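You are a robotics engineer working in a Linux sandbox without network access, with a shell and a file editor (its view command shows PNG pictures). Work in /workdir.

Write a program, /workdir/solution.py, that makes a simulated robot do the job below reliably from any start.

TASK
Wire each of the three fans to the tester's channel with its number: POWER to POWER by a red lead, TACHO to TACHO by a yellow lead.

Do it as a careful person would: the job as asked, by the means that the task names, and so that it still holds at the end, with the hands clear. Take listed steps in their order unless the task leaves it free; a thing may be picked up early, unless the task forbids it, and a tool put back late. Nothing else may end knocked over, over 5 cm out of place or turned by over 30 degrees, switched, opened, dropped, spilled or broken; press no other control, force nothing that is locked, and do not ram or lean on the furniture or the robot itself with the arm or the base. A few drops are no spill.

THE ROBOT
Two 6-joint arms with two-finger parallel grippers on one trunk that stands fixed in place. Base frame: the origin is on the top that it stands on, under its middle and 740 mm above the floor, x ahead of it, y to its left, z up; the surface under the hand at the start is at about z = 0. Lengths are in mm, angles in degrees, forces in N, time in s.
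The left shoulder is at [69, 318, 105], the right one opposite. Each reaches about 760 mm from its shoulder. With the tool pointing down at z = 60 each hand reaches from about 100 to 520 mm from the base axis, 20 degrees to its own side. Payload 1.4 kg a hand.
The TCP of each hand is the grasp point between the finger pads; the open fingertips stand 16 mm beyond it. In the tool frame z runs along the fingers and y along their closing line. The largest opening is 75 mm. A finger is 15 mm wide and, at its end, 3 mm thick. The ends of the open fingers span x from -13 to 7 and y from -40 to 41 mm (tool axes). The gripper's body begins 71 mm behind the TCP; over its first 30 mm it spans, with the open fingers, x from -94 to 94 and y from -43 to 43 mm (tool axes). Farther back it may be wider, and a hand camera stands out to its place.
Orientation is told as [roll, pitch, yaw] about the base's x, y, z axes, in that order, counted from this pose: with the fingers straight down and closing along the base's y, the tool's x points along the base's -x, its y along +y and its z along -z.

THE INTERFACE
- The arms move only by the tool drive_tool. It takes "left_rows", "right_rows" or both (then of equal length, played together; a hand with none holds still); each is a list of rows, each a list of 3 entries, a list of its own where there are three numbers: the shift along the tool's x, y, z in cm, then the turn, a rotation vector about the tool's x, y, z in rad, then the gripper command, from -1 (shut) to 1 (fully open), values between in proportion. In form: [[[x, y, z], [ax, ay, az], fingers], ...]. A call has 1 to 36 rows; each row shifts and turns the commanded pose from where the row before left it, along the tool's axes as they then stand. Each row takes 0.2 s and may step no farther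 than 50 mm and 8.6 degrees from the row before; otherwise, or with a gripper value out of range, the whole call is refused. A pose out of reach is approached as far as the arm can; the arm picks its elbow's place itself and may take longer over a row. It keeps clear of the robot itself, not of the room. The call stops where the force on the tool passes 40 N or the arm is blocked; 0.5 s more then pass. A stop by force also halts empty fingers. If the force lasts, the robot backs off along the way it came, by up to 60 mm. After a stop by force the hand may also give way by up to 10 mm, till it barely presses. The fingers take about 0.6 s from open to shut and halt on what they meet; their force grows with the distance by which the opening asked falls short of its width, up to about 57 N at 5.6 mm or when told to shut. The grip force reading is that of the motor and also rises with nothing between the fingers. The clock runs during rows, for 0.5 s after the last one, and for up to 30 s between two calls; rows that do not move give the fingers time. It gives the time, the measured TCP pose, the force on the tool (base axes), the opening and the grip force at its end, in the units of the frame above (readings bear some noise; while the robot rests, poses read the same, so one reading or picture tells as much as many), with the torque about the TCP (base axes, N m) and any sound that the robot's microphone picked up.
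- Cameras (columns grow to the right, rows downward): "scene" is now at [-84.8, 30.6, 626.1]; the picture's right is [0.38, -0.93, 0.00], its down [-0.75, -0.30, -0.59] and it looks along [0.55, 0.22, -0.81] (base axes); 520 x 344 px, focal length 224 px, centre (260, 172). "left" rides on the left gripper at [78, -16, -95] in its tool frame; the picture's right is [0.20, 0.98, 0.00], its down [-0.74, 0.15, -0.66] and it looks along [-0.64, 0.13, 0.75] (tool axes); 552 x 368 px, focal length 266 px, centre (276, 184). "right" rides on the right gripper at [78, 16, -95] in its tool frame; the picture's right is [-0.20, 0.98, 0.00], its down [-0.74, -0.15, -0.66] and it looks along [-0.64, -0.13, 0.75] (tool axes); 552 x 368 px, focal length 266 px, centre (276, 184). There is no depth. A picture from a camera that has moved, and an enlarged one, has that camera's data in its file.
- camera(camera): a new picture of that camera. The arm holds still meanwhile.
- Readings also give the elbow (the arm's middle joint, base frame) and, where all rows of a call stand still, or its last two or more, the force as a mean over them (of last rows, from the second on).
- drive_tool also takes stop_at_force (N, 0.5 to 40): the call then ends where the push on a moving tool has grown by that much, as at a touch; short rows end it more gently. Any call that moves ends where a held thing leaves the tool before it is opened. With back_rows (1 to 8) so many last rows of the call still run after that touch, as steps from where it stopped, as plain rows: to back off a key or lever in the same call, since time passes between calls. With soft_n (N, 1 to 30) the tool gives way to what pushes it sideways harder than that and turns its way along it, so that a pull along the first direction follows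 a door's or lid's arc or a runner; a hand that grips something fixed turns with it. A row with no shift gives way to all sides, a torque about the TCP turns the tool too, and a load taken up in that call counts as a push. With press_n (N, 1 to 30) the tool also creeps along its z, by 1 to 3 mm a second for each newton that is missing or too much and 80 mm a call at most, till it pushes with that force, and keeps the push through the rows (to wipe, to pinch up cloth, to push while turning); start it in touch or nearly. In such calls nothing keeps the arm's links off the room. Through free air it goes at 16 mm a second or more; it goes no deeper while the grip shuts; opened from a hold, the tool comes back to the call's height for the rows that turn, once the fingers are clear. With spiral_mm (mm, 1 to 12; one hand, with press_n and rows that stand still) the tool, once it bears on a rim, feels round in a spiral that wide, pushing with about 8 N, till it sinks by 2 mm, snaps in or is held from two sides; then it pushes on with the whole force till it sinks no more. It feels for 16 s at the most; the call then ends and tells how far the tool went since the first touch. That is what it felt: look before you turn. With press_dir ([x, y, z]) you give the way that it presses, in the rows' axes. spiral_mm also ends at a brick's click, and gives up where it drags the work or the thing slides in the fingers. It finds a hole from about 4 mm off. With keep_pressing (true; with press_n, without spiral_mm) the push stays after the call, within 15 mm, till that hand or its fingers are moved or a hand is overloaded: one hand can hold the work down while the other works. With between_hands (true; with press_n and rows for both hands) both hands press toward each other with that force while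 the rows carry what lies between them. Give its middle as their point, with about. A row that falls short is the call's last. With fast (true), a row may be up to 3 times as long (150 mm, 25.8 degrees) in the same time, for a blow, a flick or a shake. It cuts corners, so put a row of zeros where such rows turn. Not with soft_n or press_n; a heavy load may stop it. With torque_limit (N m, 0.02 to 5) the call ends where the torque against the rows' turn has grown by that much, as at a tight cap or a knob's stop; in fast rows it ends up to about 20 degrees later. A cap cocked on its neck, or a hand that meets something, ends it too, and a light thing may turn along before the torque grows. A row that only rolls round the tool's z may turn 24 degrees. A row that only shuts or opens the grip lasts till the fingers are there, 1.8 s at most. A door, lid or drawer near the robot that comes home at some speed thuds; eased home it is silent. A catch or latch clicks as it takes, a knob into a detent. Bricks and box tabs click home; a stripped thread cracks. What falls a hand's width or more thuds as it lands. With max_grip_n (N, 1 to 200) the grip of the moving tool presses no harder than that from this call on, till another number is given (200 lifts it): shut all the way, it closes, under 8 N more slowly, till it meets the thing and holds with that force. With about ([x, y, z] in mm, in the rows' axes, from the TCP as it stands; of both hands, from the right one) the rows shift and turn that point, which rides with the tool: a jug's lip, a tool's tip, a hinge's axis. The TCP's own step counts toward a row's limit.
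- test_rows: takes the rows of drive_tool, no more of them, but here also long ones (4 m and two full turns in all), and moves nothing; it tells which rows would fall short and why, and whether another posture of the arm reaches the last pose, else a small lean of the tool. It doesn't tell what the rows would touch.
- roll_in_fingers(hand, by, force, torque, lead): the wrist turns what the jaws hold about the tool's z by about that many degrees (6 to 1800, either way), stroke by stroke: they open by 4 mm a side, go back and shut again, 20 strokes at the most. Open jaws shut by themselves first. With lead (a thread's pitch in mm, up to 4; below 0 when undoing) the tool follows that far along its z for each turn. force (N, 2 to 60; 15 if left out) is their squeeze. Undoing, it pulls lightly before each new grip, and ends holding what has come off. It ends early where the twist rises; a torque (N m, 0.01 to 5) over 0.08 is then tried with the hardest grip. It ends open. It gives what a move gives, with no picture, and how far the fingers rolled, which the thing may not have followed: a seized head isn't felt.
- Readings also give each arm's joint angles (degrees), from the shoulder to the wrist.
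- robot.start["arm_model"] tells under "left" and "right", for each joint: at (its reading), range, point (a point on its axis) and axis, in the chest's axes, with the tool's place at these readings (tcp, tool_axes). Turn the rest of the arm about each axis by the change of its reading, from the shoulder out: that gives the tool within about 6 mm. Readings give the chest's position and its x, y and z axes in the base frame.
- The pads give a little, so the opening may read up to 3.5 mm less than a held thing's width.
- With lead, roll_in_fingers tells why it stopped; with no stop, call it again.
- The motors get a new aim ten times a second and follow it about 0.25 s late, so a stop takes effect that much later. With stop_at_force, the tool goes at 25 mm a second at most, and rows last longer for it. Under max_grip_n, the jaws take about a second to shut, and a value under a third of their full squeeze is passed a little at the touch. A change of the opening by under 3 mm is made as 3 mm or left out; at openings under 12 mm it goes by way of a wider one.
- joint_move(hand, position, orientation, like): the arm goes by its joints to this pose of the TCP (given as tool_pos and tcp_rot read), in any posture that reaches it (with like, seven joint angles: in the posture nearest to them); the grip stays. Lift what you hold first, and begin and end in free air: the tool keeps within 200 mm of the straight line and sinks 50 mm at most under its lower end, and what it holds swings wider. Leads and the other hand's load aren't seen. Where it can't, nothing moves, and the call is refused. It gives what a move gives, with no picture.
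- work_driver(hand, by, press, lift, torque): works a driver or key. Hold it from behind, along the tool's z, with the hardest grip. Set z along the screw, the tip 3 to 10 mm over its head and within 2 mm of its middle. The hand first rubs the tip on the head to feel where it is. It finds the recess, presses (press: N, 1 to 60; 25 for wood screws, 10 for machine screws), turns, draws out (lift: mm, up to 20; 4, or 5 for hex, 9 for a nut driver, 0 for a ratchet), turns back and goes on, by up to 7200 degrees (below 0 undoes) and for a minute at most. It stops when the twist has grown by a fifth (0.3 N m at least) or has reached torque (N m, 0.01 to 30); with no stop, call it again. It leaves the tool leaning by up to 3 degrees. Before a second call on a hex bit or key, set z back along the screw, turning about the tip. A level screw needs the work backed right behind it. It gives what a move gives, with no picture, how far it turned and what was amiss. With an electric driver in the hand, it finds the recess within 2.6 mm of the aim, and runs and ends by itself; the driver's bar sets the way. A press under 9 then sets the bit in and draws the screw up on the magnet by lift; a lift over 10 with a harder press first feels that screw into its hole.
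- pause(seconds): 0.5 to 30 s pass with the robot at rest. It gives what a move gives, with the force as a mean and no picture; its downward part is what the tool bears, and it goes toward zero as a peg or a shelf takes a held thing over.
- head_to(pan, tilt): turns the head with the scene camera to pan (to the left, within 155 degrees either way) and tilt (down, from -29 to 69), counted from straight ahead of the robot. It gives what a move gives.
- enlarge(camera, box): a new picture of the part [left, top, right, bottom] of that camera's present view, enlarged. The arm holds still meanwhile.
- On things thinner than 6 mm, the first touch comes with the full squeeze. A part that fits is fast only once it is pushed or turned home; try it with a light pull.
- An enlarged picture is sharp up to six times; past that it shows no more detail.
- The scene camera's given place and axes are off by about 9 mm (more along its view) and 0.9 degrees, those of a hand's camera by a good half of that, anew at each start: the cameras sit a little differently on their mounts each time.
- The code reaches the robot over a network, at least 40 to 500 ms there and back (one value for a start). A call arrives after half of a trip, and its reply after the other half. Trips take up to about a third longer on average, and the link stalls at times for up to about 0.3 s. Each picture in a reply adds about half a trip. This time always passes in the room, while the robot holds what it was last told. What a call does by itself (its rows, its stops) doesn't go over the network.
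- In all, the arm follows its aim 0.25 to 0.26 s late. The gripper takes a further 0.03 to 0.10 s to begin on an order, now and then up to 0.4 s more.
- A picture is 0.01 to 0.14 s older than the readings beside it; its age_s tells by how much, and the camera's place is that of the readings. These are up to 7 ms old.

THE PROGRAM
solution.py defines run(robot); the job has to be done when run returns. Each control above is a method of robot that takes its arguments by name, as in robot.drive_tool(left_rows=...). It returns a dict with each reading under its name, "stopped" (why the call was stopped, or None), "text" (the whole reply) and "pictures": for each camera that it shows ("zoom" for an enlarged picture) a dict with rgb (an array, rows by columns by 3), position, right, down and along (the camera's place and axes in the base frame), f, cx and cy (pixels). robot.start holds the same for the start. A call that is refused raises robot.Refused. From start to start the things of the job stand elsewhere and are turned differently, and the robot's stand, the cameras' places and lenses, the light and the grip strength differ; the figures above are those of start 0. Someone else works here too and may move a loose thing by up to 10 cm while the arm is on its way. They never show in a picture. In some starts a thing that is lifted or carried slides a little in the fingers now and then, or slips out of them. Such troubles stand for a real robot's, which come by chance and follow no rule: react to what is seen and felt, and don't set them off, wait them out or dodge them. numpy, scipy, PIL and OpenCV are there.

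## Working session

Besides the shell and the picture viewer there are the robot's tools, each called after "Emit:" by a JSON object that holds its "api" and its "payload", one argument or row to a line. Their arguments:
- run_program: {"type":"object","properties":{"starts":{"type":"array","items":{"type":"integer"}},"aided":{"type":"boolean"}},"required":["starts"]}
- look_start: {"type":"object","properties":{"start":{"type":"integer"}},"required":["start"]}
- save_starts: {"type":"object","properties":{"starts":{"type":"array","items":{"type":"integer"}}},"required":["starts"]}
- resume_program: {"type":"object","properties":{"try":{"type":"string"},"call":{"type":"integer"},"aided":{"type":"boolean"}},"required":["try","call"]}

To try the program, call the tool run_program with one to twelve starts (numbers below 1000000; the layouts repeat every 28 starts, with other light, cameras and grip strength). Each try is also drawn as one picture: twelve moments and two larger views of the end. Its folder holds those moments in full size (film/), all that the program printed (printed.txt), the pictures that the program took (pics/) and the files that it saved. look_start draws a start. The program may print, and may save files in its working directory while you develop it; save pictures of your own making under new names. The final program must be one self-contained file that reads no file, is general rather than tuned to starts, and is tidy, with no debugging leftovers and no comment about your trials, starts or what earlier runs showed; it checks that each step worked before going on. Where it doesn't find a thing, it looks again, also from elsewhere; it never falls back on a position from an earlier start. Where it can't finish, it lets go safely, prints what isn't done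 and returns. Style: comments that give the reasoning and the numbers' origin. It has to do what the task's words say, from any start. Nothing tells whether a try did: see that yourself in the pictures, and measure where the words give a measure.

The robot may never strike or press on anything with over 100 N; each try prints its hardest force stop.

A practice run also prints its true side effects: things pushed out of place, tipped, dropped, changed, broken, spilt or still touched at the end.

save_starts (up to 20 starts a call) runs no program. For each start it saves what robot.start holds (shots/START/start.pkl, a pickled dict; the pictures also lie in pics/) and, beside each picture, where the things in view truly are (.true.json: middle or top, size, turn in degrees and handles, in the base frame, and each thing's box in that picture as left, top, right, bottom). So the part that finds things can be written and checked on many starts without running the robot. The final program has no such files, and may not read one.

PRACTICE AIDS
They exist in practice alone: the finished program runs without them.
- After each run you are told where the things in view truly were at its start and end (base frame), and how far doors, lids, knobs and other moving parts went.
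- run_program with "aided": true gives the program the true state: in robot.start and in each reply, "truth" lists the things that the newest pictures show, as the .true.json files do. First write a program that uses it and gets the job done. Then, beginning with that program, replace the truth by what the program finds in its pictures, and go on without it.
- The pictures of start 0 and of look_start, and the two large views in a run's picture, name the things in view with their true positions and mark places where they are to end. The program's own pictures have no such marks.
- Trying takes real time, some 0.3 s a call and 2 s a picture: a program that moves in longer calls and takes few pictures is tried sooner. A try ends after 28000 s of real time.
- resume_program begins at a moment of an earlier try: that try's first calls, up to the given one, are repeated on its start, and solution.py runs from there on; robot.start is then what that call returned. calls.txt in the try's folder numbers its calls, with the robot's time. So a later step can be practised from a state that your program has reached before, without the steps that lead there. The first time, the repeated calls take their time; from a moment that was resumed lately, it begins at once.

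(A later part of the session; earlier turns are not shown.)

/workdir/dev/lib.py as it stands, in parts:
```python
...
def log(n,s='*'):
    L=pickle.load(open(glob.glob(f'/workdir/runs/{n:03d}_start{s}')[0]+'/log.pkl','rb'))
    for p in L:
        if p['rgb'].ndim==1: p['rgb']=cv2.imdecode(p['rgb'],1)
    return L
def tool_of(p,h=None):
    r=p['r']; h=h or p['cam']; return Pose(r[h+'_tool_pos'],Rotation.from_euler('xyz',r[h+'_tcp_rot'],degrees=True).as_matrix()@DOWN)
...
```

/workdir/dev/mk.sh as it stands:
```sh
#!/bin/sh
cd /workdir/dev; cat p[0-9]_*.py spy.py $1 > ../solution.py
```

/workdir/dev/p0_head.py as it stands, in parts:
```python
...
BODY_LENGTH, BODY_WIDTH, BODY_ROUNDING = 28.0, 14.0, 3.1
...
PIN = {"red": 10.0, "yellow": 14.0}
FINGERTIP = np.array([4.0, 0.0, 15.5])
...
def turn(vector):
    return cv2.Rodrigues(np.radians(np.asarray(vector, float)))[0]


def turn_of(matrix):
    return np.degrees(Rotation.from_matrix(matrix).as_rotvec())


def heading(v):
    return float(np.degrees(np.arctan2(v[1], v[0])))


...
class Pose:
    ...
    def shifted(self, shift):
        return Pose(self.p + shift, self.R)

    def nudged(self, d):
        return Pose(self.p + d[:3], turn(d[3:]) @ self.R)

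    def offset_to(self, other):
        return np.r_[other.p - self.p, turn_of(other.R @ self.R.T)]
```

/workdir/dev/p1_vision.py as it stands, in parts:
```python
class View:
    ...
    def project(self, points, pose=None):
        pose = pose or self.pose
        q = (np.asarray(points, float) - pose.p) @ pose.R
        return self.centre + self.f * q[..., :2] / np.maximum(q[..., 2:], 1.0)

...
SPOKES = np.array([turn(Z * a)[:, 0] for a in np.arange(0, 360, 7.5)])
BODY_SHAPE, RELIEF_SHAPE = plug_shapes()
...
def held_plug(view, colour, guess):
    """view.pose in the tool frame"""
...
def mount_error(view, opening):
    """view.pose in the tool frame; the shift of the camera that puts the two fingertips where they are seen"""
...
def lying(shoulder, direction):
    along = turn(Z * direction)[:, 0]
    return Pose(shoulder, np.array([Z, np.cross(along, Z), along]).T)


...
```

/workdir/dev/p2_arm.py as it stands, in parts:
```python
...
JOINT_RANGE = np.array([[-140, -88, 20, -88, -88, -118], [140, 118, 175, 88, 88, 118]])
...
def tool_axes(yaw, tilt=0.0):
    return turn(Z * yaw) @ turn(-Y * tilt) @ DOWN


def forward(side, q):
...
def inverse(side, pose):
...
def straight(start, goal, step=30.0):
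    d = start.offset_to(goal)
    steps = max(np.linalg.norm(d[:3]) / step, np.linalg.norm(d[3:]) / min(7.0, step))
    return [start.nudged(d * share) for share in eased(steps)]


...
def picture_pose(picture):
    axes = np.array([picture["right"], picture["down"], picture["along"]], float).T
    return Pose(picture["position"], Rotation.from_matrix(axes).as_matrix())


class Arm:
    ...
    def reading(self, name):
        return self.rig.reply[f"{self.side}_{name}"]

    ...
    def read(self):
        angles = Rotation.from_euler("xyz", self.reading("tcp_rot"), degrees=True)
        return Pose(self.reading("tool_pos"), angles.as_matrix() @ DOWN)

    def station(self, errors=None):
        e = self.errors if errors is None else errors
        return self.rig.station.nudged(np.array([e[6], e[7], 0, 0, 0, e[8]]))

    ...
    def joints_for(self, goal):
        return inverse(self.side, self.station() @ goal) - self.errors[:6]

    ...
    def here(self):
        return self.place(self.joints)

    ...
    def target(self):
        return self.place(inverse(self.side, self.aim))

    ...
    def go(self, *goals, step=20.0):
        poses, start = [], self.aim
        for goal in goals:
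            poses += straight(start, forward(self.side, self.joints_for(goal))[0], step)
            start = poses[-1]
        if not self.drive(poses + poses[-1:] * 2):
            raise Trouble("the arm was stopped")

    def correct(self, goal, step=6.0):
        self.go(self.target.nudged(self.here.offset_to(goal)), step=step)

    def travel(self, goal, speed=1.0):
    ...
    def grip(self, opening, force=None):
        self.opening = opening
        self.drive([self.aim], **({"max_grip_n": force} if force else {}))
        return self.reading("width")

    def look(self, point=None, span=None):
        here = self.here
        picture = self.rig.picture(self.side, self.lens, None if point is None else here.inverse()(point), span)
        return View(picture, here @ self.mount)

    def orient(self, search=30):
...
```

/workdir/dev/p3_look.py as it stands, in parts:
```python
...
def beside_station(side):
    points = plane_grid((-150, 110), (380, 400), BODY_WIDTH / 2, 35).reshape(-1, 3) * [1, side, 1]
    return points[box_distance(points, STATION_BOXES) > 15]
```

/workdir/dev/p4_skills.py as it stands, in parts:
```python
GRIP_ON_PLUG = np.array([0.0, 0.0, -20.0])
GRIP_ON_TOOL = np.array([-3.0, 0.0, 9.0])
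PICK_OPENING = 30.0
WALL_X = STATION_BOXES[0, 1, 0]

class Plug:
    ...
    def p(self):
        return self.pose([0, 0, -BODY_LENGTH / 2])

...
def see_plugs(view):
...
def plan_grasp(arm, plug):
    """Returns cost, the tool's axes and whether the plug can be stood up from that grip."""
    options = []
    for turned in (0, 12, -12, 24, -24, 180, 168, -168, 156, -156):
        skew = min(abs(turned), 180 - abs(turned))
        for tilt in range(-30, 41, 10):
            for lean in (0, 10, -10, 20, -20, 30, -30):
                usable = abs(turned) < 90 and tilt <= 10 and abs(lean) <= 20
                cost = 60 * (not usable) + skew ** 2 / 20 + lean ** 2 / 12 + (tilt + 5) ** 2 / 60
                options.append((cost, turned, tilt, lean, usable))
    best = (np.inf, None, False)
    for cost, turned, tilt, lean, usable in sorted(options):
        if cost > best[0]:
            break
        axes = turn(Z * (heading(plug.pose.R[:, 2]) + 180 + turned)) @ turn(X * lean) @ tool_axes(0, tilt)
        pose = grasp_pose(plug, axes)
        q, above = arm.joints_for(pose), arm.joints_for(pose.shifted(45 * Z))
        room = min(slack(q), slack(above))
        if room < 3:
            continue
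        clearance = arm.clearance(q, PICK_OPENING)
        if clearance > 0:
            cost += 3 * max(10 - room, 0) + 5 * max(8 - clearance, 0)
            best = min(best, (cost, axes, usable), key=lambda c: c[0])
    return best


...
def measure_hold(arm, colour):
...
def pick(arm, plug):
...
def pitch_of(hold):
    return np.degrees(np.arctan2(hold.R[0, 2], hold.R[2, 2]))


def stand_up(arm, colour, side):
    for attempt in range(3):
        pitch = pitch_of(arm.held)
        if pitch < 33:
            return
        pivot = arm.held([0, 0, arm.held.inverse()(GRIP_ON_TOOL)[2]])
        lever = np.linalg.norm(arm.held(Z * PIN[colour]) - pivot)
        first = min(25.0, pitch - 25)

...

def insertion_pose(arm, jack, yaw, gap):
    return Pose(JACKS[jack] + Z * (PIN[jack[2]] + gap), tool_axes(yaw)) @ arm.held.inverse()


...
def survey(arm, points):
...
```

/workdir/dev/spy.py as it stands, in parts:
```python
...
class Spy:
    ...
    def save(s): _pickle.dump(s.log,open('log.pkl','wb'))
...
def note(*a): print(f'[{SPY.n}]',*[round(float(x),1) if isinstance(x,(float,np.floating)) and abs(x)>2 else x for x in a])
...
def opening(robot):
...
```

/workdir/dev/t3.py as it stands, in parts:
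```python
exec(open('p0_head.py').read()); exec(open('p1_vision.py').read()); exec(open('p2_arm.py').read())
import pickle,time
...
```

View /workdir/view/a.png

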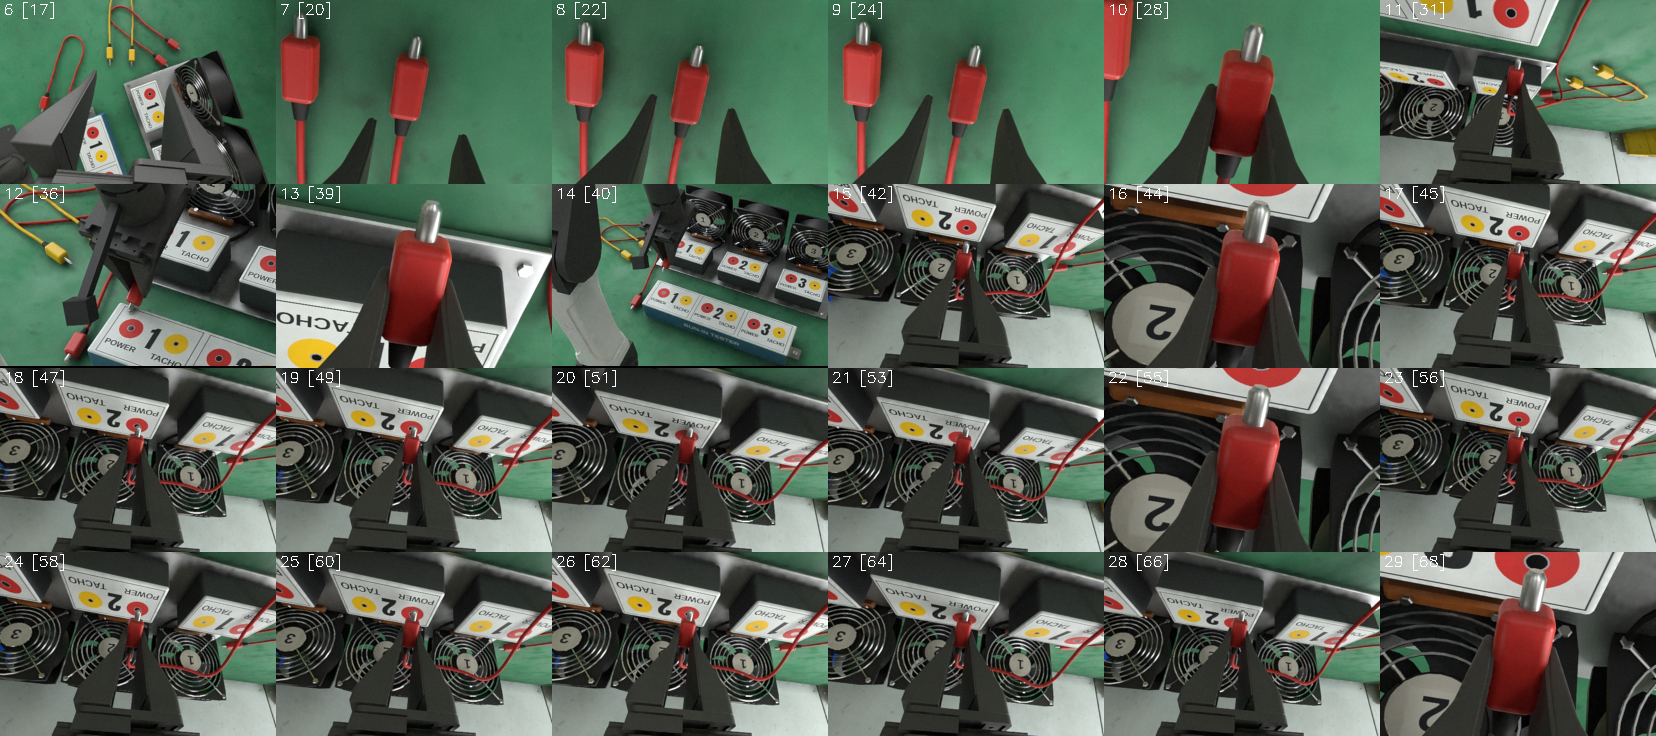

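```bash
cd /workdir/dev; grep -E '^  \[(2[5-9]|3[0-9])\]' ../runs/017_start0/printed.txt | cut -c1-150; cat > t14.py <<'E'
exec(open('lib.py').read())
L=log(17); side='left'
M=tool_of(L[0]).inverse()@picture_pose(L[0])
v=View(L[2],M); M=M.shifted(mount_error(v,74.9)); print(M.p)
ims=[]
for i,g in ((10,80),(13,25),(13,60),(16,25),(16,60),(16,45)):
    v=View(L[i],M); guess=Pose(GRIP_ON_TOOL+turn(Y*g)[:,2]*20,turn(Y*g))
    h,q=held_plug(v,'red',guess); print(i,g,h.p.round(1),turn_of(h.R).round(1),q,h([0,0,-20]).round(1))
    im=L[i]['rgb'].copy()
    for sh in (BODY_SHAPE,RELIEF_SHAPE,np.vstack([SPOKES*2.5,SPOKES*2.5+Z*10])):
        cv2.polylines(im,[(cv2.convexHull(v.project(h(sh)).astype(np.float32))*16).astype(np.int32)],True,(0,255,255),1,cv2.LINE_AA,4)
    ims.append(im)
cv2.imwrite('/workdir/view/a.png',np.vstack([np.hstack(ims[:3]),np.hstack(ims[3:])])[...,::-1])
E
python t14.py
```

```text
  [25] drive l t71.3 [185.8, 423.3, 16.8] [2.2, 9.8, 55.7] F[-2.3, 0.5, 7.7] w30.5 g0.1   ['left_mean force=[-0.08, 0.66, 7.71]']
  [26] drive l t73.4 [186.9, 421.8, 16.9] [1.7, 10.0, 55.8] F[-0.4, -1.1, 5.8] w13.4 g16.5 {'max_grip_n': 20}  ['left_mean force=[-0.29, 0.34, 5.92]']
  [27] drive l t75.7 [186.3, 421.5, 53.6] [1.7, 10.5, 55.6] F[1.3, 0.1, -1.2] w13.4 g16.0   ['left_mean force=[1.03, 0.91, -1.91]']
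  [29] drive l t82.3 [326.9, 424.3, 78.0] [1.2, -23.3, 0.2] F[1.5, 0.2, -0.3] w13.4 g16.4   ['left_mean force=[0.47, 0.51, -0.69]']
  [30] drive l t85.2 [329.1, 333.2, 80.4] [1.8, -24.2, -0.7] F[1.0, 0.1, 0.1] w13.4 g16.2   ['left_mean force=[1.86, 0.87, 0.94]']
  [32] drive l t88.0 [333.5, 333.3, 50.9] [1.6, -24.6, -0.2] F[-0.5, -0.2, 1.0] w13.4 g16.6   ['left_mean force=[-0.13, 0.14, 1.79]']
  [33] drive l t89.5 [328.6, 332.4, 45.2] [1.3, -23.8, 0.4] F[1.9, 0.5, -0.5] w13.4 g16.2   ['left_mean force=[2.15, -0.27, 0.79]']
  [34] drive l t90.9 [328.6, 332.1, 45.2] [1.4, -23.8, 0.3] F[0.0, 0.0, 0.2] w13.7 g7.0 {'max_grip_n': 3}  ['left_mean force=[-0.52, 0.48, -0.27]']
  [35] drive l t95.4 [315.8, 333.1, 67.3] [1.6, -11.8, -0.2] F[0.6, 0.5, 0.8] w13.9 g6.7   ['left_mean force=[0.88, 0.27, 0.66]']
  [37] drive l t96.6 [315.8, 332.7, 67.3] [1.9, -11.7, -0.3] F[-0.1, -0.5, 1.1] w13.0 g57.1 {'max_grip_n': 60}  ['left_mean force=[-0.02, 0.37, 0.63]'
  [38] drive l t100.1 [328.3, 332.8, 97.1] [1.8, -7.9, -0.1] F[-1.9, 0.2, -1.1] w13.0 g57.1   ['left_mean force=[-1.91, 0.62, -2.08]']
[ 80.15871397 -12.33206953 -95.60726324]
10 80 [16.3  0.  13.4] [-0.  80.4 -0.1] 0.782608695652174 [-3.4  0.  10. ]
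13 25 [15.4  0.1 17.1] [ 0.1 65.8  0.1] 0.5972222222222222 [-2.8  0.1  8.8]
13 60 [15.4  0.1 17. ] [ 0.2 66.1  0.1] 0.6111111111111112 [-2.8  0.1  8.9]
16 25 [13.7 -0.1 18. ] [-0.  41.3 -0.1] 0.5373134328358209 [ 0.5 -0.1  3. ]
16 60 [15.9 -0.  16.5] [ 0.2 64.6  0. ] 0.6229508196721312 [-2.2  0.   8. ]
16 45 [13.8 -0.1 18. ] [-0.  41.2 -0.1] 0.5373134328358209 [ 0.6 -0.1  3. ]
```

View /workdir/view/a.png

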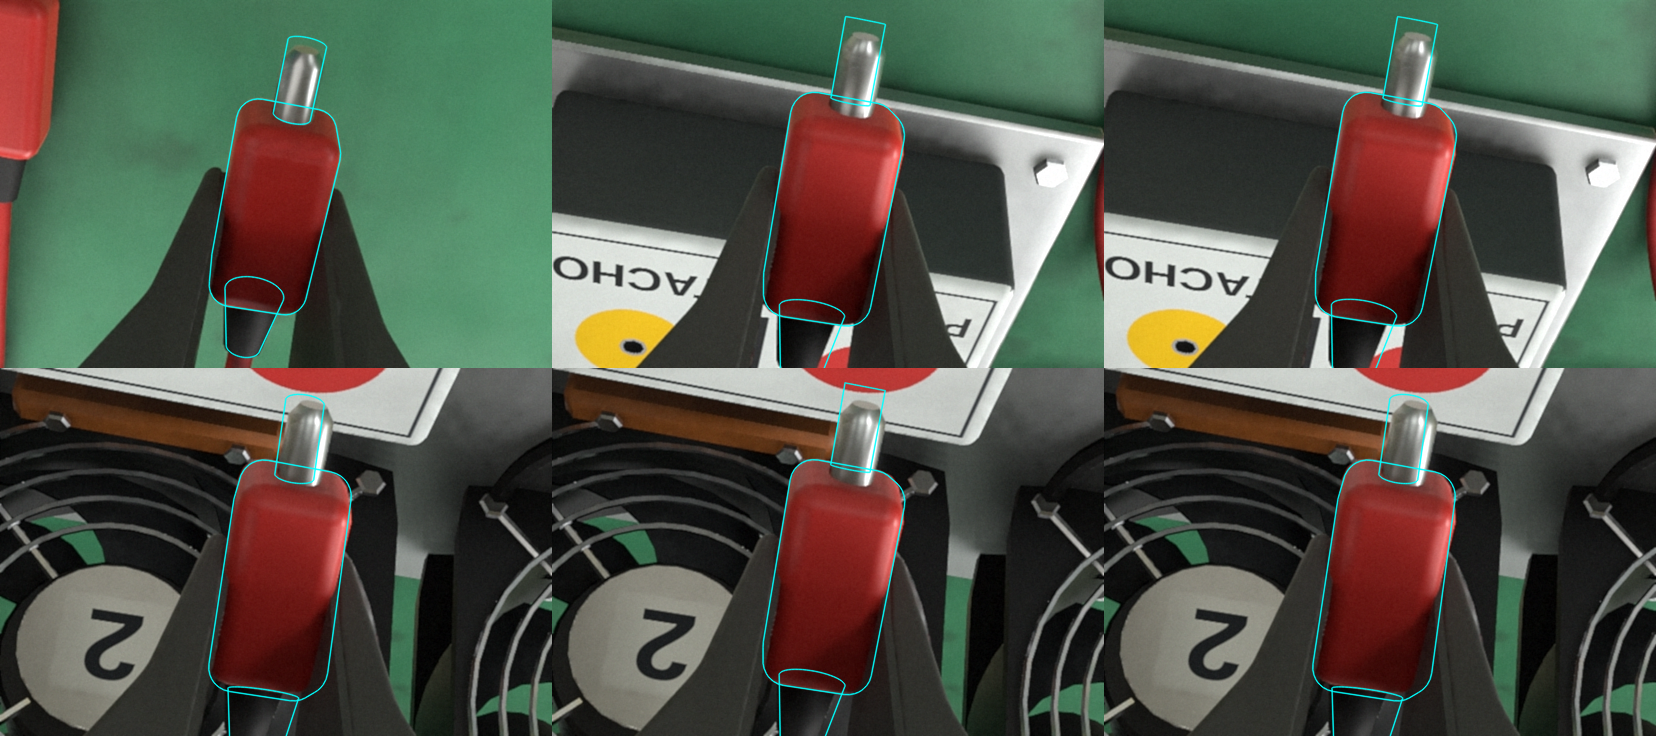

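```bash
cd /workdir/dev; cat >> spy.py <<'E'
def true_plug(arm,colour):
    T=[t for t in (SPY.log[-1]['truth'] or []) if t['name']==colour+' plug']
    if not T: return None
    S=arm.station().inverse(); t=min(T,key=lambda t:np.linalg.norm(S(t['centre'])-arm.here.p))
    return S(t['centre']).round(0),t['tilt']
E
cat > e13.py <<'E'
def run(robot):
    spy,rig,arm=opening(robot)
    try:
        side=1; ch,colour=2,'red'
        plugs=survey(arm,beside_station(side))
        mine=sorted([p for p in plugs if p.colour==colour and p.p[1]*side>0],key=lambda p:p.p[0])[:2]
        plug=min(mine,key=lambda p:plan_grasp(arm,p)[0])
        pick(arm,plug)
        pitch = pitch_of(arm.held)
        pivot = arm.held([0, 0, arm.held.inverse()(GRIP_ON_TOOL)[2]])
        lever = np.linalg.norm(arm.held(Z * PIN[colour]) - pivot)
        def at(slope,tilt,push):
            slope=np.radians(slope)
            point = np.array([WALL_X + 2 - push + lever * np.cos(slope), side * 138, 18 + lever * np.sin(slope)])
            return Pose(point - tool_axes(0, tilt) @ pivot, tool_axes(0, tilt))
        s0=90-pitch+25
        arm.travel(at(s0,25,-8).shifted([0, side * 90, 35]), 0.6)
        arm.travel(at(s0,25,-8).shifted(35 * Z), 0.6)
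        arm.orient(); arm.correct(at(s0,25,-8),step=8); arm.orient(); arm.correct(at(s0,25,-3))
        arm.grip(0,force=2)
        for s,t,push in ((s0,25,1),(s0,25,2),(45,25,2),(55,25,2),(65,22,2),(72,18,2),(76,14,2),(76,12,2)):
            arm.correct(at(s,t,push),step=4); b=arm.here; n=arm.orient(12)[1]
            note(s,t,'pivot want',at(s,t,push)(pivot).round(0),'cmd',arm.target(pivot).round(0),'is',arm.here(pivot).round(0),'tilt',np.degrees(-arm.here.R[2,0]).round(0),'flex',b.offset_to(arm.here)[[0,2,4]].round(1),true_plug(arm,colour),arm.reading('wrist_force'),arm.reading('grip_force'))
        arm.grip(0,force=60); arm.go(arm.here.shifted([12,0,0]),arm.here.shifted([15,0,35]),step=8)
        arm.held = Pose(pivot, turn(Y * 25)).shifted(turn(Y * 25)[:, 2] * (lever - PIN[colour]))
        measure_hold(arm,colour); note(np.degrees(-arm.here.R[2,0]).round(0),true_plug(arm,colour))
    except Trouble as t: print('TROUBLE',t)
    finally: spy.save()
E
sh mk.sh e13.py
```

```text
(no output)
```

Emit:
{"api": "run_program", "payload": {
  "starts": [0,3],
  "aided": true
}}

```text
start 0: the program ran to its end; ended at 116 s after 54 calls; force stops 0; side effects: ri red0 a is still touched; picture: runs/018_start0/film.png
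truly, at the start (base frame, mm): red test lead middle [261.0, 489.0, 3.0]; red plug middle [183.0, 420.0, 7.0], turned -115.0 degrees; red plug middle [223.0, 393.0, 7.0], turned -114.0 degrees; red test lead middle [355.0, -164.0, 3.0]; red plug middle [345.0, -62.0, 7.0], turned -94.0 degrees; red plug middle [393.0, -68.0, 7.0], turned -81.0 degrees; red test lead middle [441.0, 520.0, 4.0]; red plug middle [475.0, 422.0, 7.0], turned -154.0 degrees; red plug middle [517.0, 450.0, 7.0], turned -96.0 degrees; yellow test lead middle [178.0, -107.0, 3.0]; yellow plug middle [184.0, -2.0, 7.0], turned -105.0 degrees; yellow plug middle [230.0, -16.0, 7.0], turned -113.0 degrees; yellow test lead middle [424.0, 562.0, 4.0]; yellow plug middle [364.0, 476.0, 7.0], turned -108.0 degrees; yellow plug middle [412.0, 455.0, 7.0], turned -38.0 degrees; yellow test lead middle [468.0, -138.0, 3.0]
truly, at the end (base frame, mm): red test lead middle [375.0, 378.0, 47.0]; red plug middle [329.0, 334.0, 70.0], turned -179.0 degrees; red plug middle [263.0, 382.0, 7.0], turned -95.0 degrees; red test lead middle [355.0, -164.0, 3.0]; red plug middle [345.0, -62.0, 7.0], turned -94.0 degrees; red plug middle [393.0, -68.0, 7.0], turned -81.0 degrees; red test lead middle [441.0, 520.0, 4.0]; red plug middle [475.0, 422.0, 7.0], turned -154.0 degrees; red plug middle [517.0, 450.0, 7.0], turned -96.0 degrees; yellow test lead middle [178.0, -107.0, 3.0]; yellow plug middle [184.0, -2.0, 7.0], turned -105.0 degrees; yellow plug middle [230.0, -16.0, 7.0], turned -113.0 degrees; yellow test lead middle [424.0, 562.0, 4.0]; yellow plug middle [364.0, 476.0, 7.0], turned -108.0 degrees; yellow plug middle [412.0, 455.0, 7.0], turned 122.0 degrees; yellow test lead middle [468.0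, -138.0, 3.0]
[17] grasp r[-94 225   7]@-124 55.7 [10.  0.] True
[20] relocated r[-94 225   7]@-124 r[-93 221  11]@-123 0.91
[20] off [  0.9  -5.7 -24.4  -0.5   0.1   1.1]
[22] relocated r[-93 221  11]@-123 r[-92 221  11]@-124 0.91
[22] off [ 2.1  0.4 -1.2  0.4 -0.3 -0.4]
[24] relocated r[-92 221  11]@-124 r[-92 221  10]@-124 0.9
[24] off [  0.2   0.3 -24.4   0.   -0.   -0.2]
[25] landed [-0.7 -0.9 -4.3 -0.1  0.4 -0.1] [0.7, 0.9, 6.4]
[27] width 13.4 13.4
[28] hold (array([16.4,  0. , 12.7]), array([-0.1, 81.1, -0. ])) 0.78
[37] 33.9 25 pivot want [ 53. 138.  35.] cmd [ 55. 137.  36.] is [ 54. 138.  35.] tilt 25.0 flex [ 0.  -0.2  0.1] (array([ 50., 142.,  32.]), 56) [1.0, 0.3, -0.9] 6.1
[39] 33.9 25 pivot want [ 52. 138.  35.] cmd [ 53. 137.  36.] is [ 53. 138.  35.] tilt 24.0 flex [-0.1  0.2 -0. ] (array([ 48., 142.,  32.]), 56) [1.4, -0.6, -0.2] 6.6
[41] 45 25 pivot want [ 48. 138.  39.] cmd [ 48. 138.  40.] is [ 52. 138.  39.] tilt 25.0 flex [ 0.3  0.1 -0.1] (array([ 48., 142.,  36.]), 55) [1.2, -0.2, -0.6] 6.3
[43] 55 25 pivot want [ 44. 138.  42.] cmd [ 40. 138.  43.] is [ 52. 138.  45.] tilt 26.0 flex [ 0.3 -0.1 -0. ] (array([ 48., 142.,  42.]), 54) [2.1, -0.8, -1.5] 6.6
[45] 65 22 pivot want [ 40. 138.  45.] cmd [ 28. 138.  43.] is [ 51. 138.  50.] tilt 24.0 flex [ 1.   0.5 -0.2] (array([ 48., 142.,  46.]), 51) [0.9, -0.5, -0.9] 4.8
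[47] 72 18 pivot want [ 36. 138.  46.] cmd [ 15. 138.  39.] is [ 50. 138.  50.] tilt 20.0 flex [ 1.3  0.  -0.4] (array([ 48., 142.,  46.]), 50) [2.9, 0.4, 0.3] 5.4
[49] 76 14 pivot want [ 34. 138.  47.] cmd [ -0. 137.  37.] is [ 37. 139.  44.] tilt 15.0 flex [ 0.4  0.3 -0.1] (array([ 42., 143.,  39.]), 28) [4.8, -0.6, 0.2] 5.1
[51] 76 12 pivot want [ 34. 138.  47.] cmd [ -3. 136.  40.] is [ 37. 139.  44.] tilt 13.0 flex [ 0.2 -0.2 -0. ] (array([ 42., 143.,  38.]), 29) [3.7, 0.3, -1.1] 4.6
[54] hold (array([ 3.5,  0.3, 27.5]), array([-0.1, 46.1,  0.1])) 0.87
[54] 12.0 (array([ 53., 143.,  70.]), 30)

start 3: the program ran to its end; ended at 96 s after 53 calls; force stops 0; side effects: ri red0 a is still touched; ri red0 is still touched; picture: runs/018_start3/film.png
truly, at the start (base frame, mm): red test lead middle [216.0, 22.0, 3.0]; red plug middle [198.0, -80.0, 7.0], turned -76.0 degrees; red plug middle [246.0, -77.0, 7.0], turned -76.0 degrees; red test lead middle [371.0, -676.0, 3.0]; red plug middle [373.0, -573.0, 7.0], turned -101.0 degrees; red plug middle [420.0, -585.0, 7.0], turned -88.0 degrees; red test lead middle [587.0, -13.0, 3.0]; yellow test lead middle [237.0, -688.0, 3.0]; yellow plug middle [225.0, -584.0, 7.0], turned -95.0 degrees; yellow plug middle [273.0, -590.0, 7.0], turned -103.0 degrees; yellow test lead middle [377.0, -16.0, 3.0]; yellow plug middle [301.0, -89.0, 7.0], turned -117.0 degrees; yellow plug middle [341.0, -115.0, 7.0], turned -133.0 degrees; yellow test lead middle [505.0, -668.0, 3.0]; yellow plug middle [463.0, -571.0, 7.0], turned -78.0 degrees; yellow plug middle [510.0, -563.0, 7.0], turned -86.0 degrees
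truly, at the end (base frame, mm): red test lead middle [373.0, -97.0, 54.0]; red plug middle [328.0, -167.0, 73.0], turned -180.0 degrees; red plug middle [262.0, -79.0, 7.0], turned -79.0 degrees; red test lead middle [587.0, -13.0, 3.0]; yellow test lead middle [237.0, -688.0, 3.0]; yellow plug middle [225.0, -584.0, 7.0], turned -95.0 degrees; yellow test lead middle [384.0, -21.0, 3.0]; yellow plug middle [302.0, -90.0, 7.0], turned -4.0 degrees; yellow plug middle [341.0, -115.0, 7.0], turned -113.0 degrees; yellow plug middle [510.0, -563.0, 7.0], turned -86.0 degrees
[15] grasp r[-78 225   7]@-86 93.8 [10.  0.] True
[18] relocated r[-78 225   7]@-86 r[-82 229  11]@-86 0.91
[18] off [ -4.7   3.6 -23.6  -0.1  -0.3   1. ]
[20] relocated r[-82 229  11]@-86 r[-83 229  11]@-86 0.91
[20] off [-2.2  0.4 -2.6 -0.3  0.2 -0.6]
[22] relocated r[-83 229  11]@-86 r[-83 228  10]@-86 0.91
[22] off [  0.3   0.2 -24.    0.4  -0.   -0.5]
[23] landed [ 0.1 -1.6 -4.3 -0.1  0.3 -0.1] [0.6, 0.4, 4.2]
[25] width 13.5 13.5
[26] hold (array([17.3,  0.1, 13.8]), array([-0. , 77.9,  0.1])) 0.78
[36] 37.1 25 pivot want [ 53. 138.  37.] cmd [ 55. 139.  38.] is [ 55. 139.  36.] tilt 24.0 flex [ 0.6 -0.5  0.1] (array([ 66., 143.,  32.]), 54) [0.8, 0.4, 0.1] 6.5
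[38] 37.1 25 pivot want [ 52. 138.  37.] cmd [ 52. 138.  39.] is [ 53. 139.  37.] tilt 24.0 flex [ 0.1 -0.  -0. ] (array([ 64., 144.,  33.]), 54) [1.7, -0.7, -0.2] 5.7
[40] 45 25 pivot want [ 49. 138.  40.] cmd [ 47. 137.  42.] is [ 53. 140.  42.] tilt 25.0 flex [-0.1  0.3 -0.1] (array([ 64., 144.,  38.]), 53) [1.1, 0.2, -0.6] 6.5
[42] 55 25 pivot want [ 45. 138.  43.] cmd [ 40. 134.  43.] is [ 52. 139.  46.] tilt 26.0 flex [ 0.4 -0.  -0.1] (array([ 63., 143.,  41.]), 52) [2.5, 0.3, -2.0] 6.0
[44] 65 22 pivot want [ 40. 138.  46.] cmd [ 28. 133.  44.] is [ 49. 139.  49.] tilt 24.0 flex [ 0.4  0.5 -0.2] (array([ 61., 143.,  44.]), 44) [1.0, 0.0, -0.4] 4.8
[46] 72 18 pivot want [ 37. 138.  47.] cmd [ 17. 132.  43.] is [ 42. 138.  48.] tilt 19.0 flex [ 1.3  0.4 -0.3] (array([ 58., 142.,  42.]), 29) [1.5, 0.9, 0.6] 5.4
[48] 76 14 pivot want [ 34. 138.  48.] cmd [ 10. 132.  43.] is [ 41. 138.  48.] tilt 15.0 flex [ 0.4  0.3 -0.1] (array([ 58., 142.,  42.]), 29) [2.3, 0.0, -0.8] 5.4
[50] 76 12 pivot want [ 34. 138.  48.] cmd [  4. 131.  43.] is [ 39. 138.  49.] tilt 13.0 flex [ 0.   0.1 -0.1] (array([ 57., 142.,  43.]), 24) [2.8, -0.1, 0.9] 4.8
[53] hold (array([ 4.9, -0.2, 28. ]), array([-0.1, 39.3, -0.1])) 0.84
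[53] 12.0 (array([ 68., 142.,  73.]), 25)
```

```bash
cd /workdir/dev; python - <<'E'
s=open('p4_skills.py').read()
s=s.replace("for tilt in range(-30, 41, 10):","for tilt in (-28, -20, -10, 0, 10, 20, 30, 40):")
s=s.replace("(tilt + 5) ** 2 / 60","(tilt - BEST_TILT) ** 2 / 50")
s=s.replace("PICK_OPENING = 30.0","PICK_OPENING = 30.0\nBEST_TILT = -28")
a=s.index("def stand_up"); b=s.index("def insertion_pose")
s=s[:a]+'''def stand_up(arm, colour, side, last_tilt=5.0, force=2):
    pitch, tip = pitch_of(arm.held), arm.held(Z * PIN[colour])
    first_tilt = np.clip(pitch - 35, 15, 35)
    site = np.array([WALL_X, side * 138, 0])
    start = Pose(site + [5, 0, 18] - tool_axes(0, first_tilt) @ tip, tool_axes(0, first_tilt))
    end = Pose(site + [0, 0, 36] - tool_axes(0, last_tilt) @ [7, 0, 15.5], tool_axes(0, last_tilt))
    arm.travel(start.shifted([5, side * 90, 35]), 0.6)
    arm.travel(start.shifted([5, 0, 35]), 0.6)
    arm.orient()
    arm.correct(start.shifted(3 * X), step=8)
    arm.correct(start)
    arm.grip(0, force=force)
    for share in (0.3, 0.6, 0.9, 1, 1, 1, 1):
        arm.correct(start.nudged(start.offset_to(end) * share), step=4)
        short, lag = arm.here.offset_to(end), arm.target.offset_to(arm.here)
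        note(" push", short[[0, 2, 4]].round(0), lag[[0, 2, 4]].round(0), arm.reading("wrist_force")[0])
        if short[0] > -1.5 or lag[0] > 45:
            break
    arm.grip(0, force=60)
    arm.go(arm.here.shifted(8 * X), arm.here.shifted([15, 0, 40]), step=8)
    arm.held = Pose([2, 0, 30], turn(Y * 25))
    return measure_hold(arm, colour)


def lay_down(arm, place, yaw):
    pitch = pitch_of(arm.held)
    axes = tool_axes(yaw, np.clip(pitch - 90 * np.sign(pitch), -28, 35))
    lowest = (np.vstack([arm.held(BODY_SHAPE), arm.held([[0, 0, 14]]), [FINGERTIP]]) @ axes.T)[:, 2].min()
    pose = Pose(np.r_[place, 2 - lowest], axes)
    arm.travel(pose.shifted(35 * Z), 0.6)
    arm.correct(pose, step=8)
    arm.grip(PICK_OPENING)
    left = arm.here @ arm.held
    arm.held = None
    arm.go(arm.target.shifted(50 * Z), step=12)
    return lying(np.r_[left.p[:2], BODY_WIDTH / 2], heading(left.R[:, 2]))


'''+s[b:]
open('p4_skills.py','w').write(s)
E
cat > e13.py <<'E'
def run(robot):
    global BEST_TILT,GRIP_ON_TOOL,GRIP_ON_PLUG,note
    spy,rig,arm=opening(robot); loud=note
    note=lambda *a: loud(*a) if a[0] in (' push','hold','landed') else None
    try:
        side=1; ch,colour=2,'red'
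        plugs=survey(arm,beside_station(side))
        mine=sorted([p for p in plugs if p.colour==colour and p.p[1]*side>0],key=lambda p:p.p[0])[:2]
        plug=min(mine,key=lambda p:plan_grasp(arm,p)[0])
        for BEST_TILT,gx,gp,force in ((-28,-3,-20,2),(-28,0,-20,1),(-20,-3,-17,2),(0,0,-20,2)):
            GRIP_ON_TOOL=np.array([gx,0,9.]); GRIP_ON_PLUG=np.array([0,0,gp*1.]); print('==',BEST_TILT,gx,gp,force)
            pick(arm,plug); stand_up(arm,colour,side,force=force); arm.orient(); t=true_plug(arm,colour)
            print('true pitch',(np.degrees(-arm.here.R[2,0])+t[1]).round(0))
            pose=lay_down(arm,[-60,240],60)
            arm.go(arm.here.shifted(60*Z)); v=arm.look(); plug=min(see_plugs(v),key=lambda p:np.linalg.norm(p.p-pose.p))
    except Trouble as t: print('TROUBLE',t)
    finally: spy.save()
E
sh mk.sh e13.py
```

```text
(no output)
```

Emit:
{"api": "run_program", "payload": {
  "starts": [0,3],
  "aided": true
}}

```text
start 0: the program ran to its end; ended at 126 s after 50 calls; force stops 0; side effects: none; picture: runs/019_start0/film.png
truly, at the start (base frame, mm): red test lead middle [261.0, 489.0, 3.0]; red plug middle [183.0, 420.0, 7.0], turned -115.0 degrees; red plug middle [223.0, 393.0, 7.0], turned -114.0 degrees; red test lead middle [355.0, -164.0, 3.0]; red plug middle [345.0, -62.0, 7.0], turned -94.0 degrees; red plug middle [393.0, -68.0, 7.0], turned -81.0 degrees; red test lead middle [441.0, 520.0, 4.0]; red plug middle [475.0, 422.0, 7.0], turned -154.0 degrees; red plug middle [517.0, 450.0, 7.0], turned -96.0 degrees; yellow test lead middle [178.0, -107.0, 3.0]; yellow plug middle [184.0, -2.0, 7.0], turned -105.0 degrees; yellow plug middle [230.0, -16.0, 7.0], turned -113.0 degrees; yellow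 test lead middle [424.0, 562.0, 4.0]; yellow plug middle [364.0, 476.0, 7.0], turned -108.0 degrees; yellow plug middle [412.0, 455.0, 7.0], turned -38.0 degrees; yellow test lead middle [468.0, -138.0, 3.0]
truly, at the end (base frame, mm): red test lead middle [236.0, 521.0, 7.0]; red plug middle [233.0, 419.0, 7.0], turned 86.0 degrees; red plug middle [215.0, 442.0, 12.0], turned -140.0 degrees; red test lead middle [355.0, -164.0, 3.0]; red plug middle [345.0, -62.0, 7.0], turned -94.0 degrees; red plug middle [393.0, -68.0, 7.0], turned -81.0 degrees; red test lead middle [441.0, 520.0, 4.0]; red plug middle [475.0, 422.0, 7.0], turned -144.0 degrees; red plug middle [517.0, 450.0, 7.0], turned -59.0 degrees; yellow test lead middle [178.0, -107.0, 3.0]; yellow plug middle [184.0, -2.0, 7.0], turned -105.0 degrees; yellow plug middle [230.0, -16.0, 7.0], turned -113.0 degrees; yellow test lead middle [423.0, 560.0, 5.0]; yellow plug middle [365.0, 472.0, 7.0], turned -108.0 degrees; yellow plug middle [412.0, 454.0, 7.0], turned -73.0 degrees; yellow test lead middle [468.0, -138.0, 3.0]
== -28 -3 -20 2
[25] landed [-0.8 -0.3 -7.9 -0.   0.3 -0. ] [0.3, 1.5, 7.3]
[28] hold (array([13.3,  0.1, 21.1]), array([-0. , 60.6,  0.3])) 0.81
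[35]  push [-9.  1. 16.] [ 2. -0. -1.] 0.4
[36]  push [-11.  -1.  10.] [10.  1. -3.] -0.7
[37]  push [-11.  -0.   4.] [20.  1. -5.] 0.3
[38]  push [-9. -1.  2.] [29.  2. -8.] 1.8
[39]  push [-7. -0.  1.] [36.  2. -9.] 3.3
[40]  push [-2.  1.  0.] [37.  2. -9.] 4.4
[41]  push [ 2.  1. -1.] [35.  1. -9.] 3.8
[44] hold (array([ 3.2,  0.5, 29.9]), array([-0. , 57.7,  0.1])) 0.89
true pitch 34.0
  [50] drive l t125.9 [215.6, 434.2, 85.9] [2.5, 28.8, 60.7] F[0.5, 0.0, -0.3] w30.0 g0.0   ['left hand out of reach, approached as far as the arm can=row 2 (row 2: joint 4 at its end (1 is at the shoulder); short by 15.0 mm and 0.0 degrees)']
TROUBLE the arm was stopped

start 3: the program ran to its end; ended at 102 s after 46 calls; force stops 0; side effects: none; picture: runs/019_start3/film.png
truly, at the start (base frame, mm): red test lead middle [216.0, 22.0, 3.0]; red plug middle [198.0, -80.0, 7.0], turned -76.0 degrees; red plug middle [246.0, -77.0, 7.0], turned -76.0 degrees; red test lead middle [371.0, -676.0, 3.0]; red plug middle [373.0, -573.0, 7.0], turned -101.0 degrees; red plug middle [420.0, -585.0, 7.0], turned -88.0 degrees; red test lead middle [587.0, -13.0, 3.0]; yellow test lead middle [237.0, -688.0, 3.0]; yellow plug middle [225.0, -584.0, 7.0], turned -95.0 degrees; yellow plug middle [273.0, -590.0, 7.0], turned -103.0 degrees; yellow test lead middle [377.0, -16.0, 3.0]; yellow plug middle [301.0, -89.0, 7.0], turned -117.0 degrees; yellow plug middle [341.0, -115.0, 7.0], turned -133.0 degrees; yellow test lead middle [505.0, -668.0, 3.0]; yellow plug middle [463.0, -571.0, 7.0], turned -78.0 degrees; yellow plug middle [510.0, -563.0, 7.0], turned -86.0 degrees
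truly, at the end (base frame, mm): red test lead middle [278.0, 12.0, 7.0]; red plug middle [226.0, -65.0, 12.0], turned -112.0 degrees; red plug middle [236.0, -82.0, 7.0], turned 77.0 degrees; red test lead middle [371.0, -676.0, 3.0]; red test lead middle [587.0, -13.0, 3.0]; yellow test lead middle [237.0, -688.0, 3.0]; yellow plug middle [225.0, -584.0, 7.0], turned -95.0 degrees; yellow plug middle [273.0, -590.0, 7.0], turned -103.0 degrees; yellow test lead middle [377.0, -16.0, 3.0]; yellow plug middle [301.0, -90.0, 7.0], turned -164.0 degrees; yellow plug middle [341.0, -115.0, 7.0], turned 63.0 degrees; yellow test lead middle [505.0, -668.0, 3.0]
== -28 -3 -20 2
[23] landed [ 0.8 -0.9 -6.9  0.2  0.1 -0.1] [1.3, 2.7, 4.8]
[26] hold (array([15.7,  0.3, 17.7]), array([-0.1, 67.9,  0.1])) 0.84
[34]  push [-9.  2. 20.] [ 2. -2. -1.] -1.7
[35]  push [-11.  -1.  13.] [10.  0. -3.] 2.5
[36]  push [-11.  -0.   5.] [19.  1. -5.] 1.0
[37]  push [-9. -1.  2.] [28.  2. -7.] 1.3
[38]  push [ 3.  1. -1.] [25.  0. -6.] 2.9
[41] hold (array([ 1.1, -0.6, 32.1]), array([-0. , 45.5, -0.1])) 0.68
true pitch 34.0
  [46] drive r t101.6 [204.6, -53.6, 44.7] [2.2, 24.9, 57.7] F[-0.9, -1.2, -1.4] w29.8 g0.1   ['right hand out of reach, approached as far as the arm can=row 4 (row 4: joint 4 at its end (1 is at the shoulder); short by 12.0 mm and 0.0 degrees)']
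TROUBLE the arm was stopped
```

```bash
cd /workdir/dev; cat > t14.py <<'E'
exec(open('lib.py').read())
ims=[]
for n,s,idx in ((19,0,(10,12)),(19,3,(10,12)),(18,0,(-1,)),(18,3,(-1,))):
  L=log(n,s); side=L[2]['cam']; f=L[0] if L[0]['cam']==side else L[1]
  M=tool_of(f).inverse()@picture_pose(f)
  M=M.shifted(mount_error(View(L[2],M),74.9))
  for i in idx:
    g=60 if i==10 else 25
    v=View(L[i],M); guess=Pose(GRIP_ON_TOOL+turn(Y*g)[:,2]*20,turn(Y*g))
    h,q=held_plug(v,'red',guess); print(i,g,h.p.round(1),turn_of(h.R).round(1),q,h([0,0,-20]).round(1))
    im=L[i]['rgb'].copy()
    for sh in (BODY_SHAPE,RELIEF_SHAPE,np.vstack([SPOKES*2.5,SPOKES*2.5+Z*10])):
        cv2.polylines(im,[(cv2.convexHull(v.project(h(sh)).astype(np.float32))*16).astype(np.int32)],True,(0,255,255),1,cv2.LINE_AA,4)
    ims.append(im)
cv2.imwrite('/workdir/view/a.png',np.vstack([np.hstack(ims[:3]),np.hstack(ims[3:])])[...,::-1])
E
python t14.py
```

```text
10 60 [13.3  0.1 21.1] [-0.  60.6  0.3] 0.8095238095238095 [-4.1  0.1 11.3]
12 25 [ 3.2  0.5 29.9] [-0.  57.8  0.1] 0.8870967741935484 [-13.7   0.5  19.3]
10 60 [15.6  0.3 17.8] [-0.1 67.8  0.1] 0.8360655737704918 [-2.9  0.2 10.3]
12 25 [ 1.  -0.6 31.9] [-0.1 41.9 -0.1] 0.7297297297297297 [-12.4  -0.6  17. ]
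-1 25 [ 3.5  0.3 27.4] [-0.1 45.7  0.1] 0.8923076923076924 [-10.8   0.3  13.5]
-1 25 [ 4.8 -0.2 28.2] [-0.1 39.3 -0.1] 0.84 [-7.8 -0.3 12.7]
```

View /workdir/view/a.png

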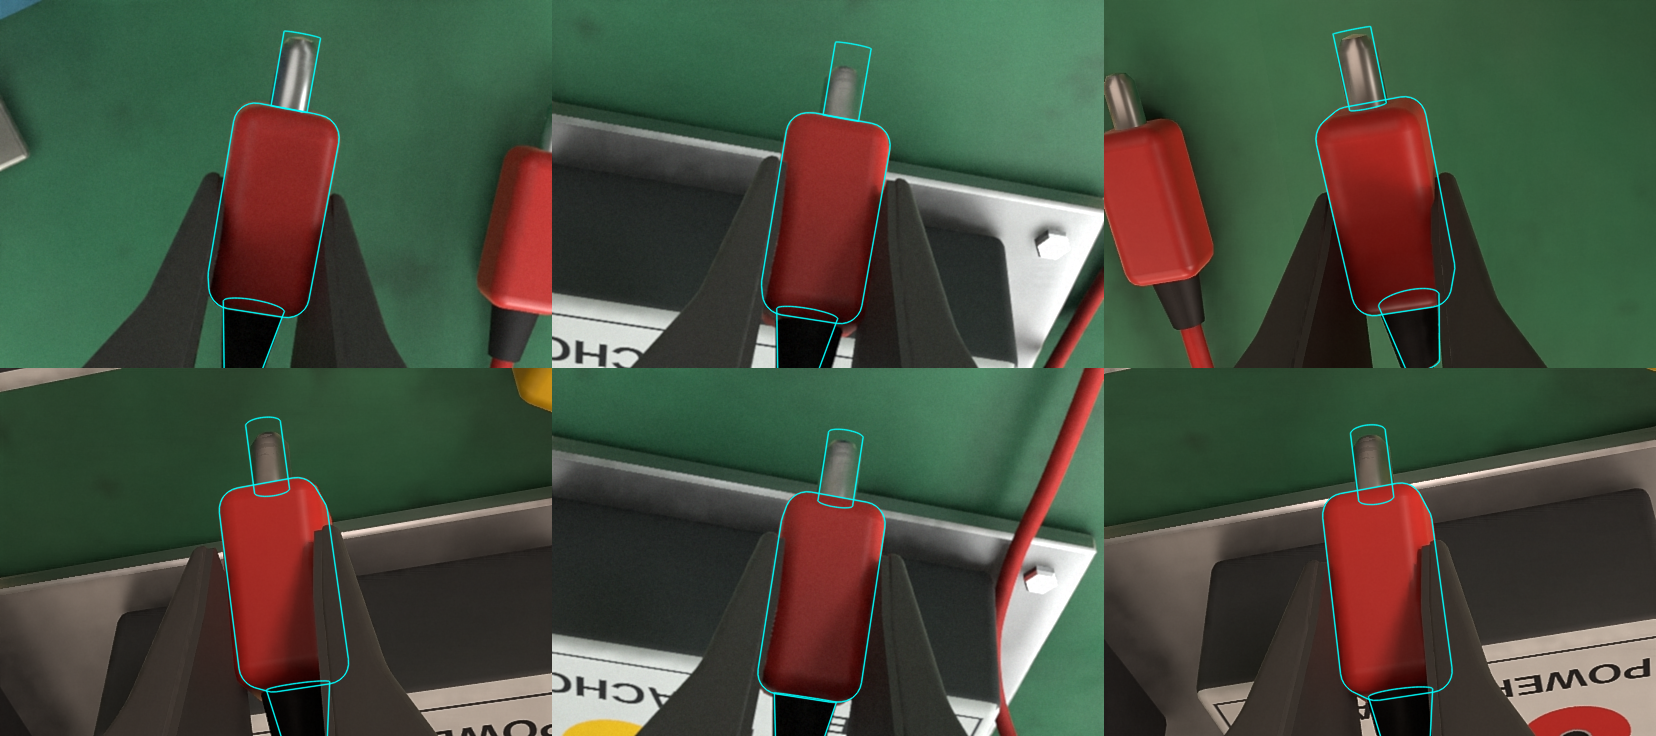

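```bash
cd /workdir/dev; python - <<'E'
s=open('p2_arm.py').read()
s=s.replace("            poses += straight(start, forward(self.side, self.joints_for(goal))[0], step)","            within_range = np.clip(self.joints_for(goal), JOINT_RANGE[0] + 1, JOINT_RANGE[1] - 1)\n            poses += straight(start, forward(self.side, within_range)[0], step)")
open('p2_arm.py','w').write(s)
s=open('p4_skills.py').read()
a=s.index("def stand_up"); b=s.index("def lay_down")
s=s[:a]+'''def stand_up(arm, colour, side, depth=4.0, force=2):
    pitch, tip = pitch_of(arm.held), arm.held(Z * PIN[colour])
    first, last = tool_axes(0, np.clip(pitch - 35, 15, 35)), tool_axes(0, 7)
    site = np.array([WALL_X, side * 138, 0])
    start = Pose(site + [4, 0, 22] - first @ tip, first)
    end = Pose(site + [-depth, 0, 50] - last @ [7, 0, 15.5], last)
    arm.travel(start.shifted([5, side * 90, 35]), 0.6)
    arm.travel(start.shifted([5, 0, 35]), 0.6)
    arm.orient()
    arm.correct(start.shifted(3 * X), step=8)
    arm.grip(0, force=force)
    way = start.offset_to(end)
    for _ in range(12):
        done = start.offset_to(arm.here)[0] / way[0]
        arm.correct(start.nudged(way * min(done + 0.35, 1)), step=4)
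        short, lag = arm.here.offset_to(end), arm.target.offset_to(arm.here)
        if short[0] > -1.5 or lag[0] > 55:
            break
    note(" push", _, short[[0, 2, 4]].round(0), lag[[0, 2, 4]].round(0), arm.reading("wrist_force")[0])
    arm.grip(0, force=60)
    arm.go(arm.here.shifted(8 * X), arm.here.shifted([20, 0, 25]), step=8)
    arm.held = Pose([0, 0, 31], turn(Y * 22))
    return measure_hold(arm, colour)


'''+s[b:]
open('p4_skills.py','w').write(s)
E
cat > e13.py <<'E'
def run(robot):
    global BEST_TILT,GRIP_ON_TOOL,GRIP_ON_PLUG,note
    spy,rig,arm=opening(robot); loud=note
    note=lambda *a: loud(*a) if a[0] in (' push','hold') else None
    def rec(colour,tag):
        arm.look(arm.here(arm.held([0,0,-8])),62); k=spy.log[-1]
        arm.orient(); t=true_plug(arm,colour); k.update(tag=tag,colour=colour,mount=(arm.mount.p,arm.mount.R),pitch=np.degrees(-arm.here.R[2,0])+t[1])
        print('true pitch',k['pitch'].round(0))
    try:
      for side,colour in ((1,'red'),(-1,'yellow')):
        plugs=survey(arm,beside_station(side))
        mine=sorted([p for p in plugs if p.colour==colour and p.p[1]*side>0],key=lambda p:p.p[0])[:2]
        plug=min(mine,key=lambda p:plan_grasp(arm,p)[0])
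        for BEST_TILT,gp,force,depth in ((-28,-20,2,4),(-28,-22,1,4),(-10,-20,2,7),(10,-20,2,4)):
            GRIP_ON_PLUG=np.array([0,0,gp*1.]); print('==',colour,BEST_TILT,gp,force,depth)
            pick(arm,plug); stand_up(arm,colour,side,depth,force); rec(colour,'up')
            pose=lay_down(arm,[-70,230*side],40*side)
            arm.go(arm.here.shifted(40*Z)); v=arm.look(); plug=min(see_plugs(v),key=lambda p:np.linalg.norm(p.p-pose.p))
    except Trouble as t: print('TROUBLE',t)
    finally: spy.save()
E
sh mk.sh e13.py
```

```text
(no output)
```

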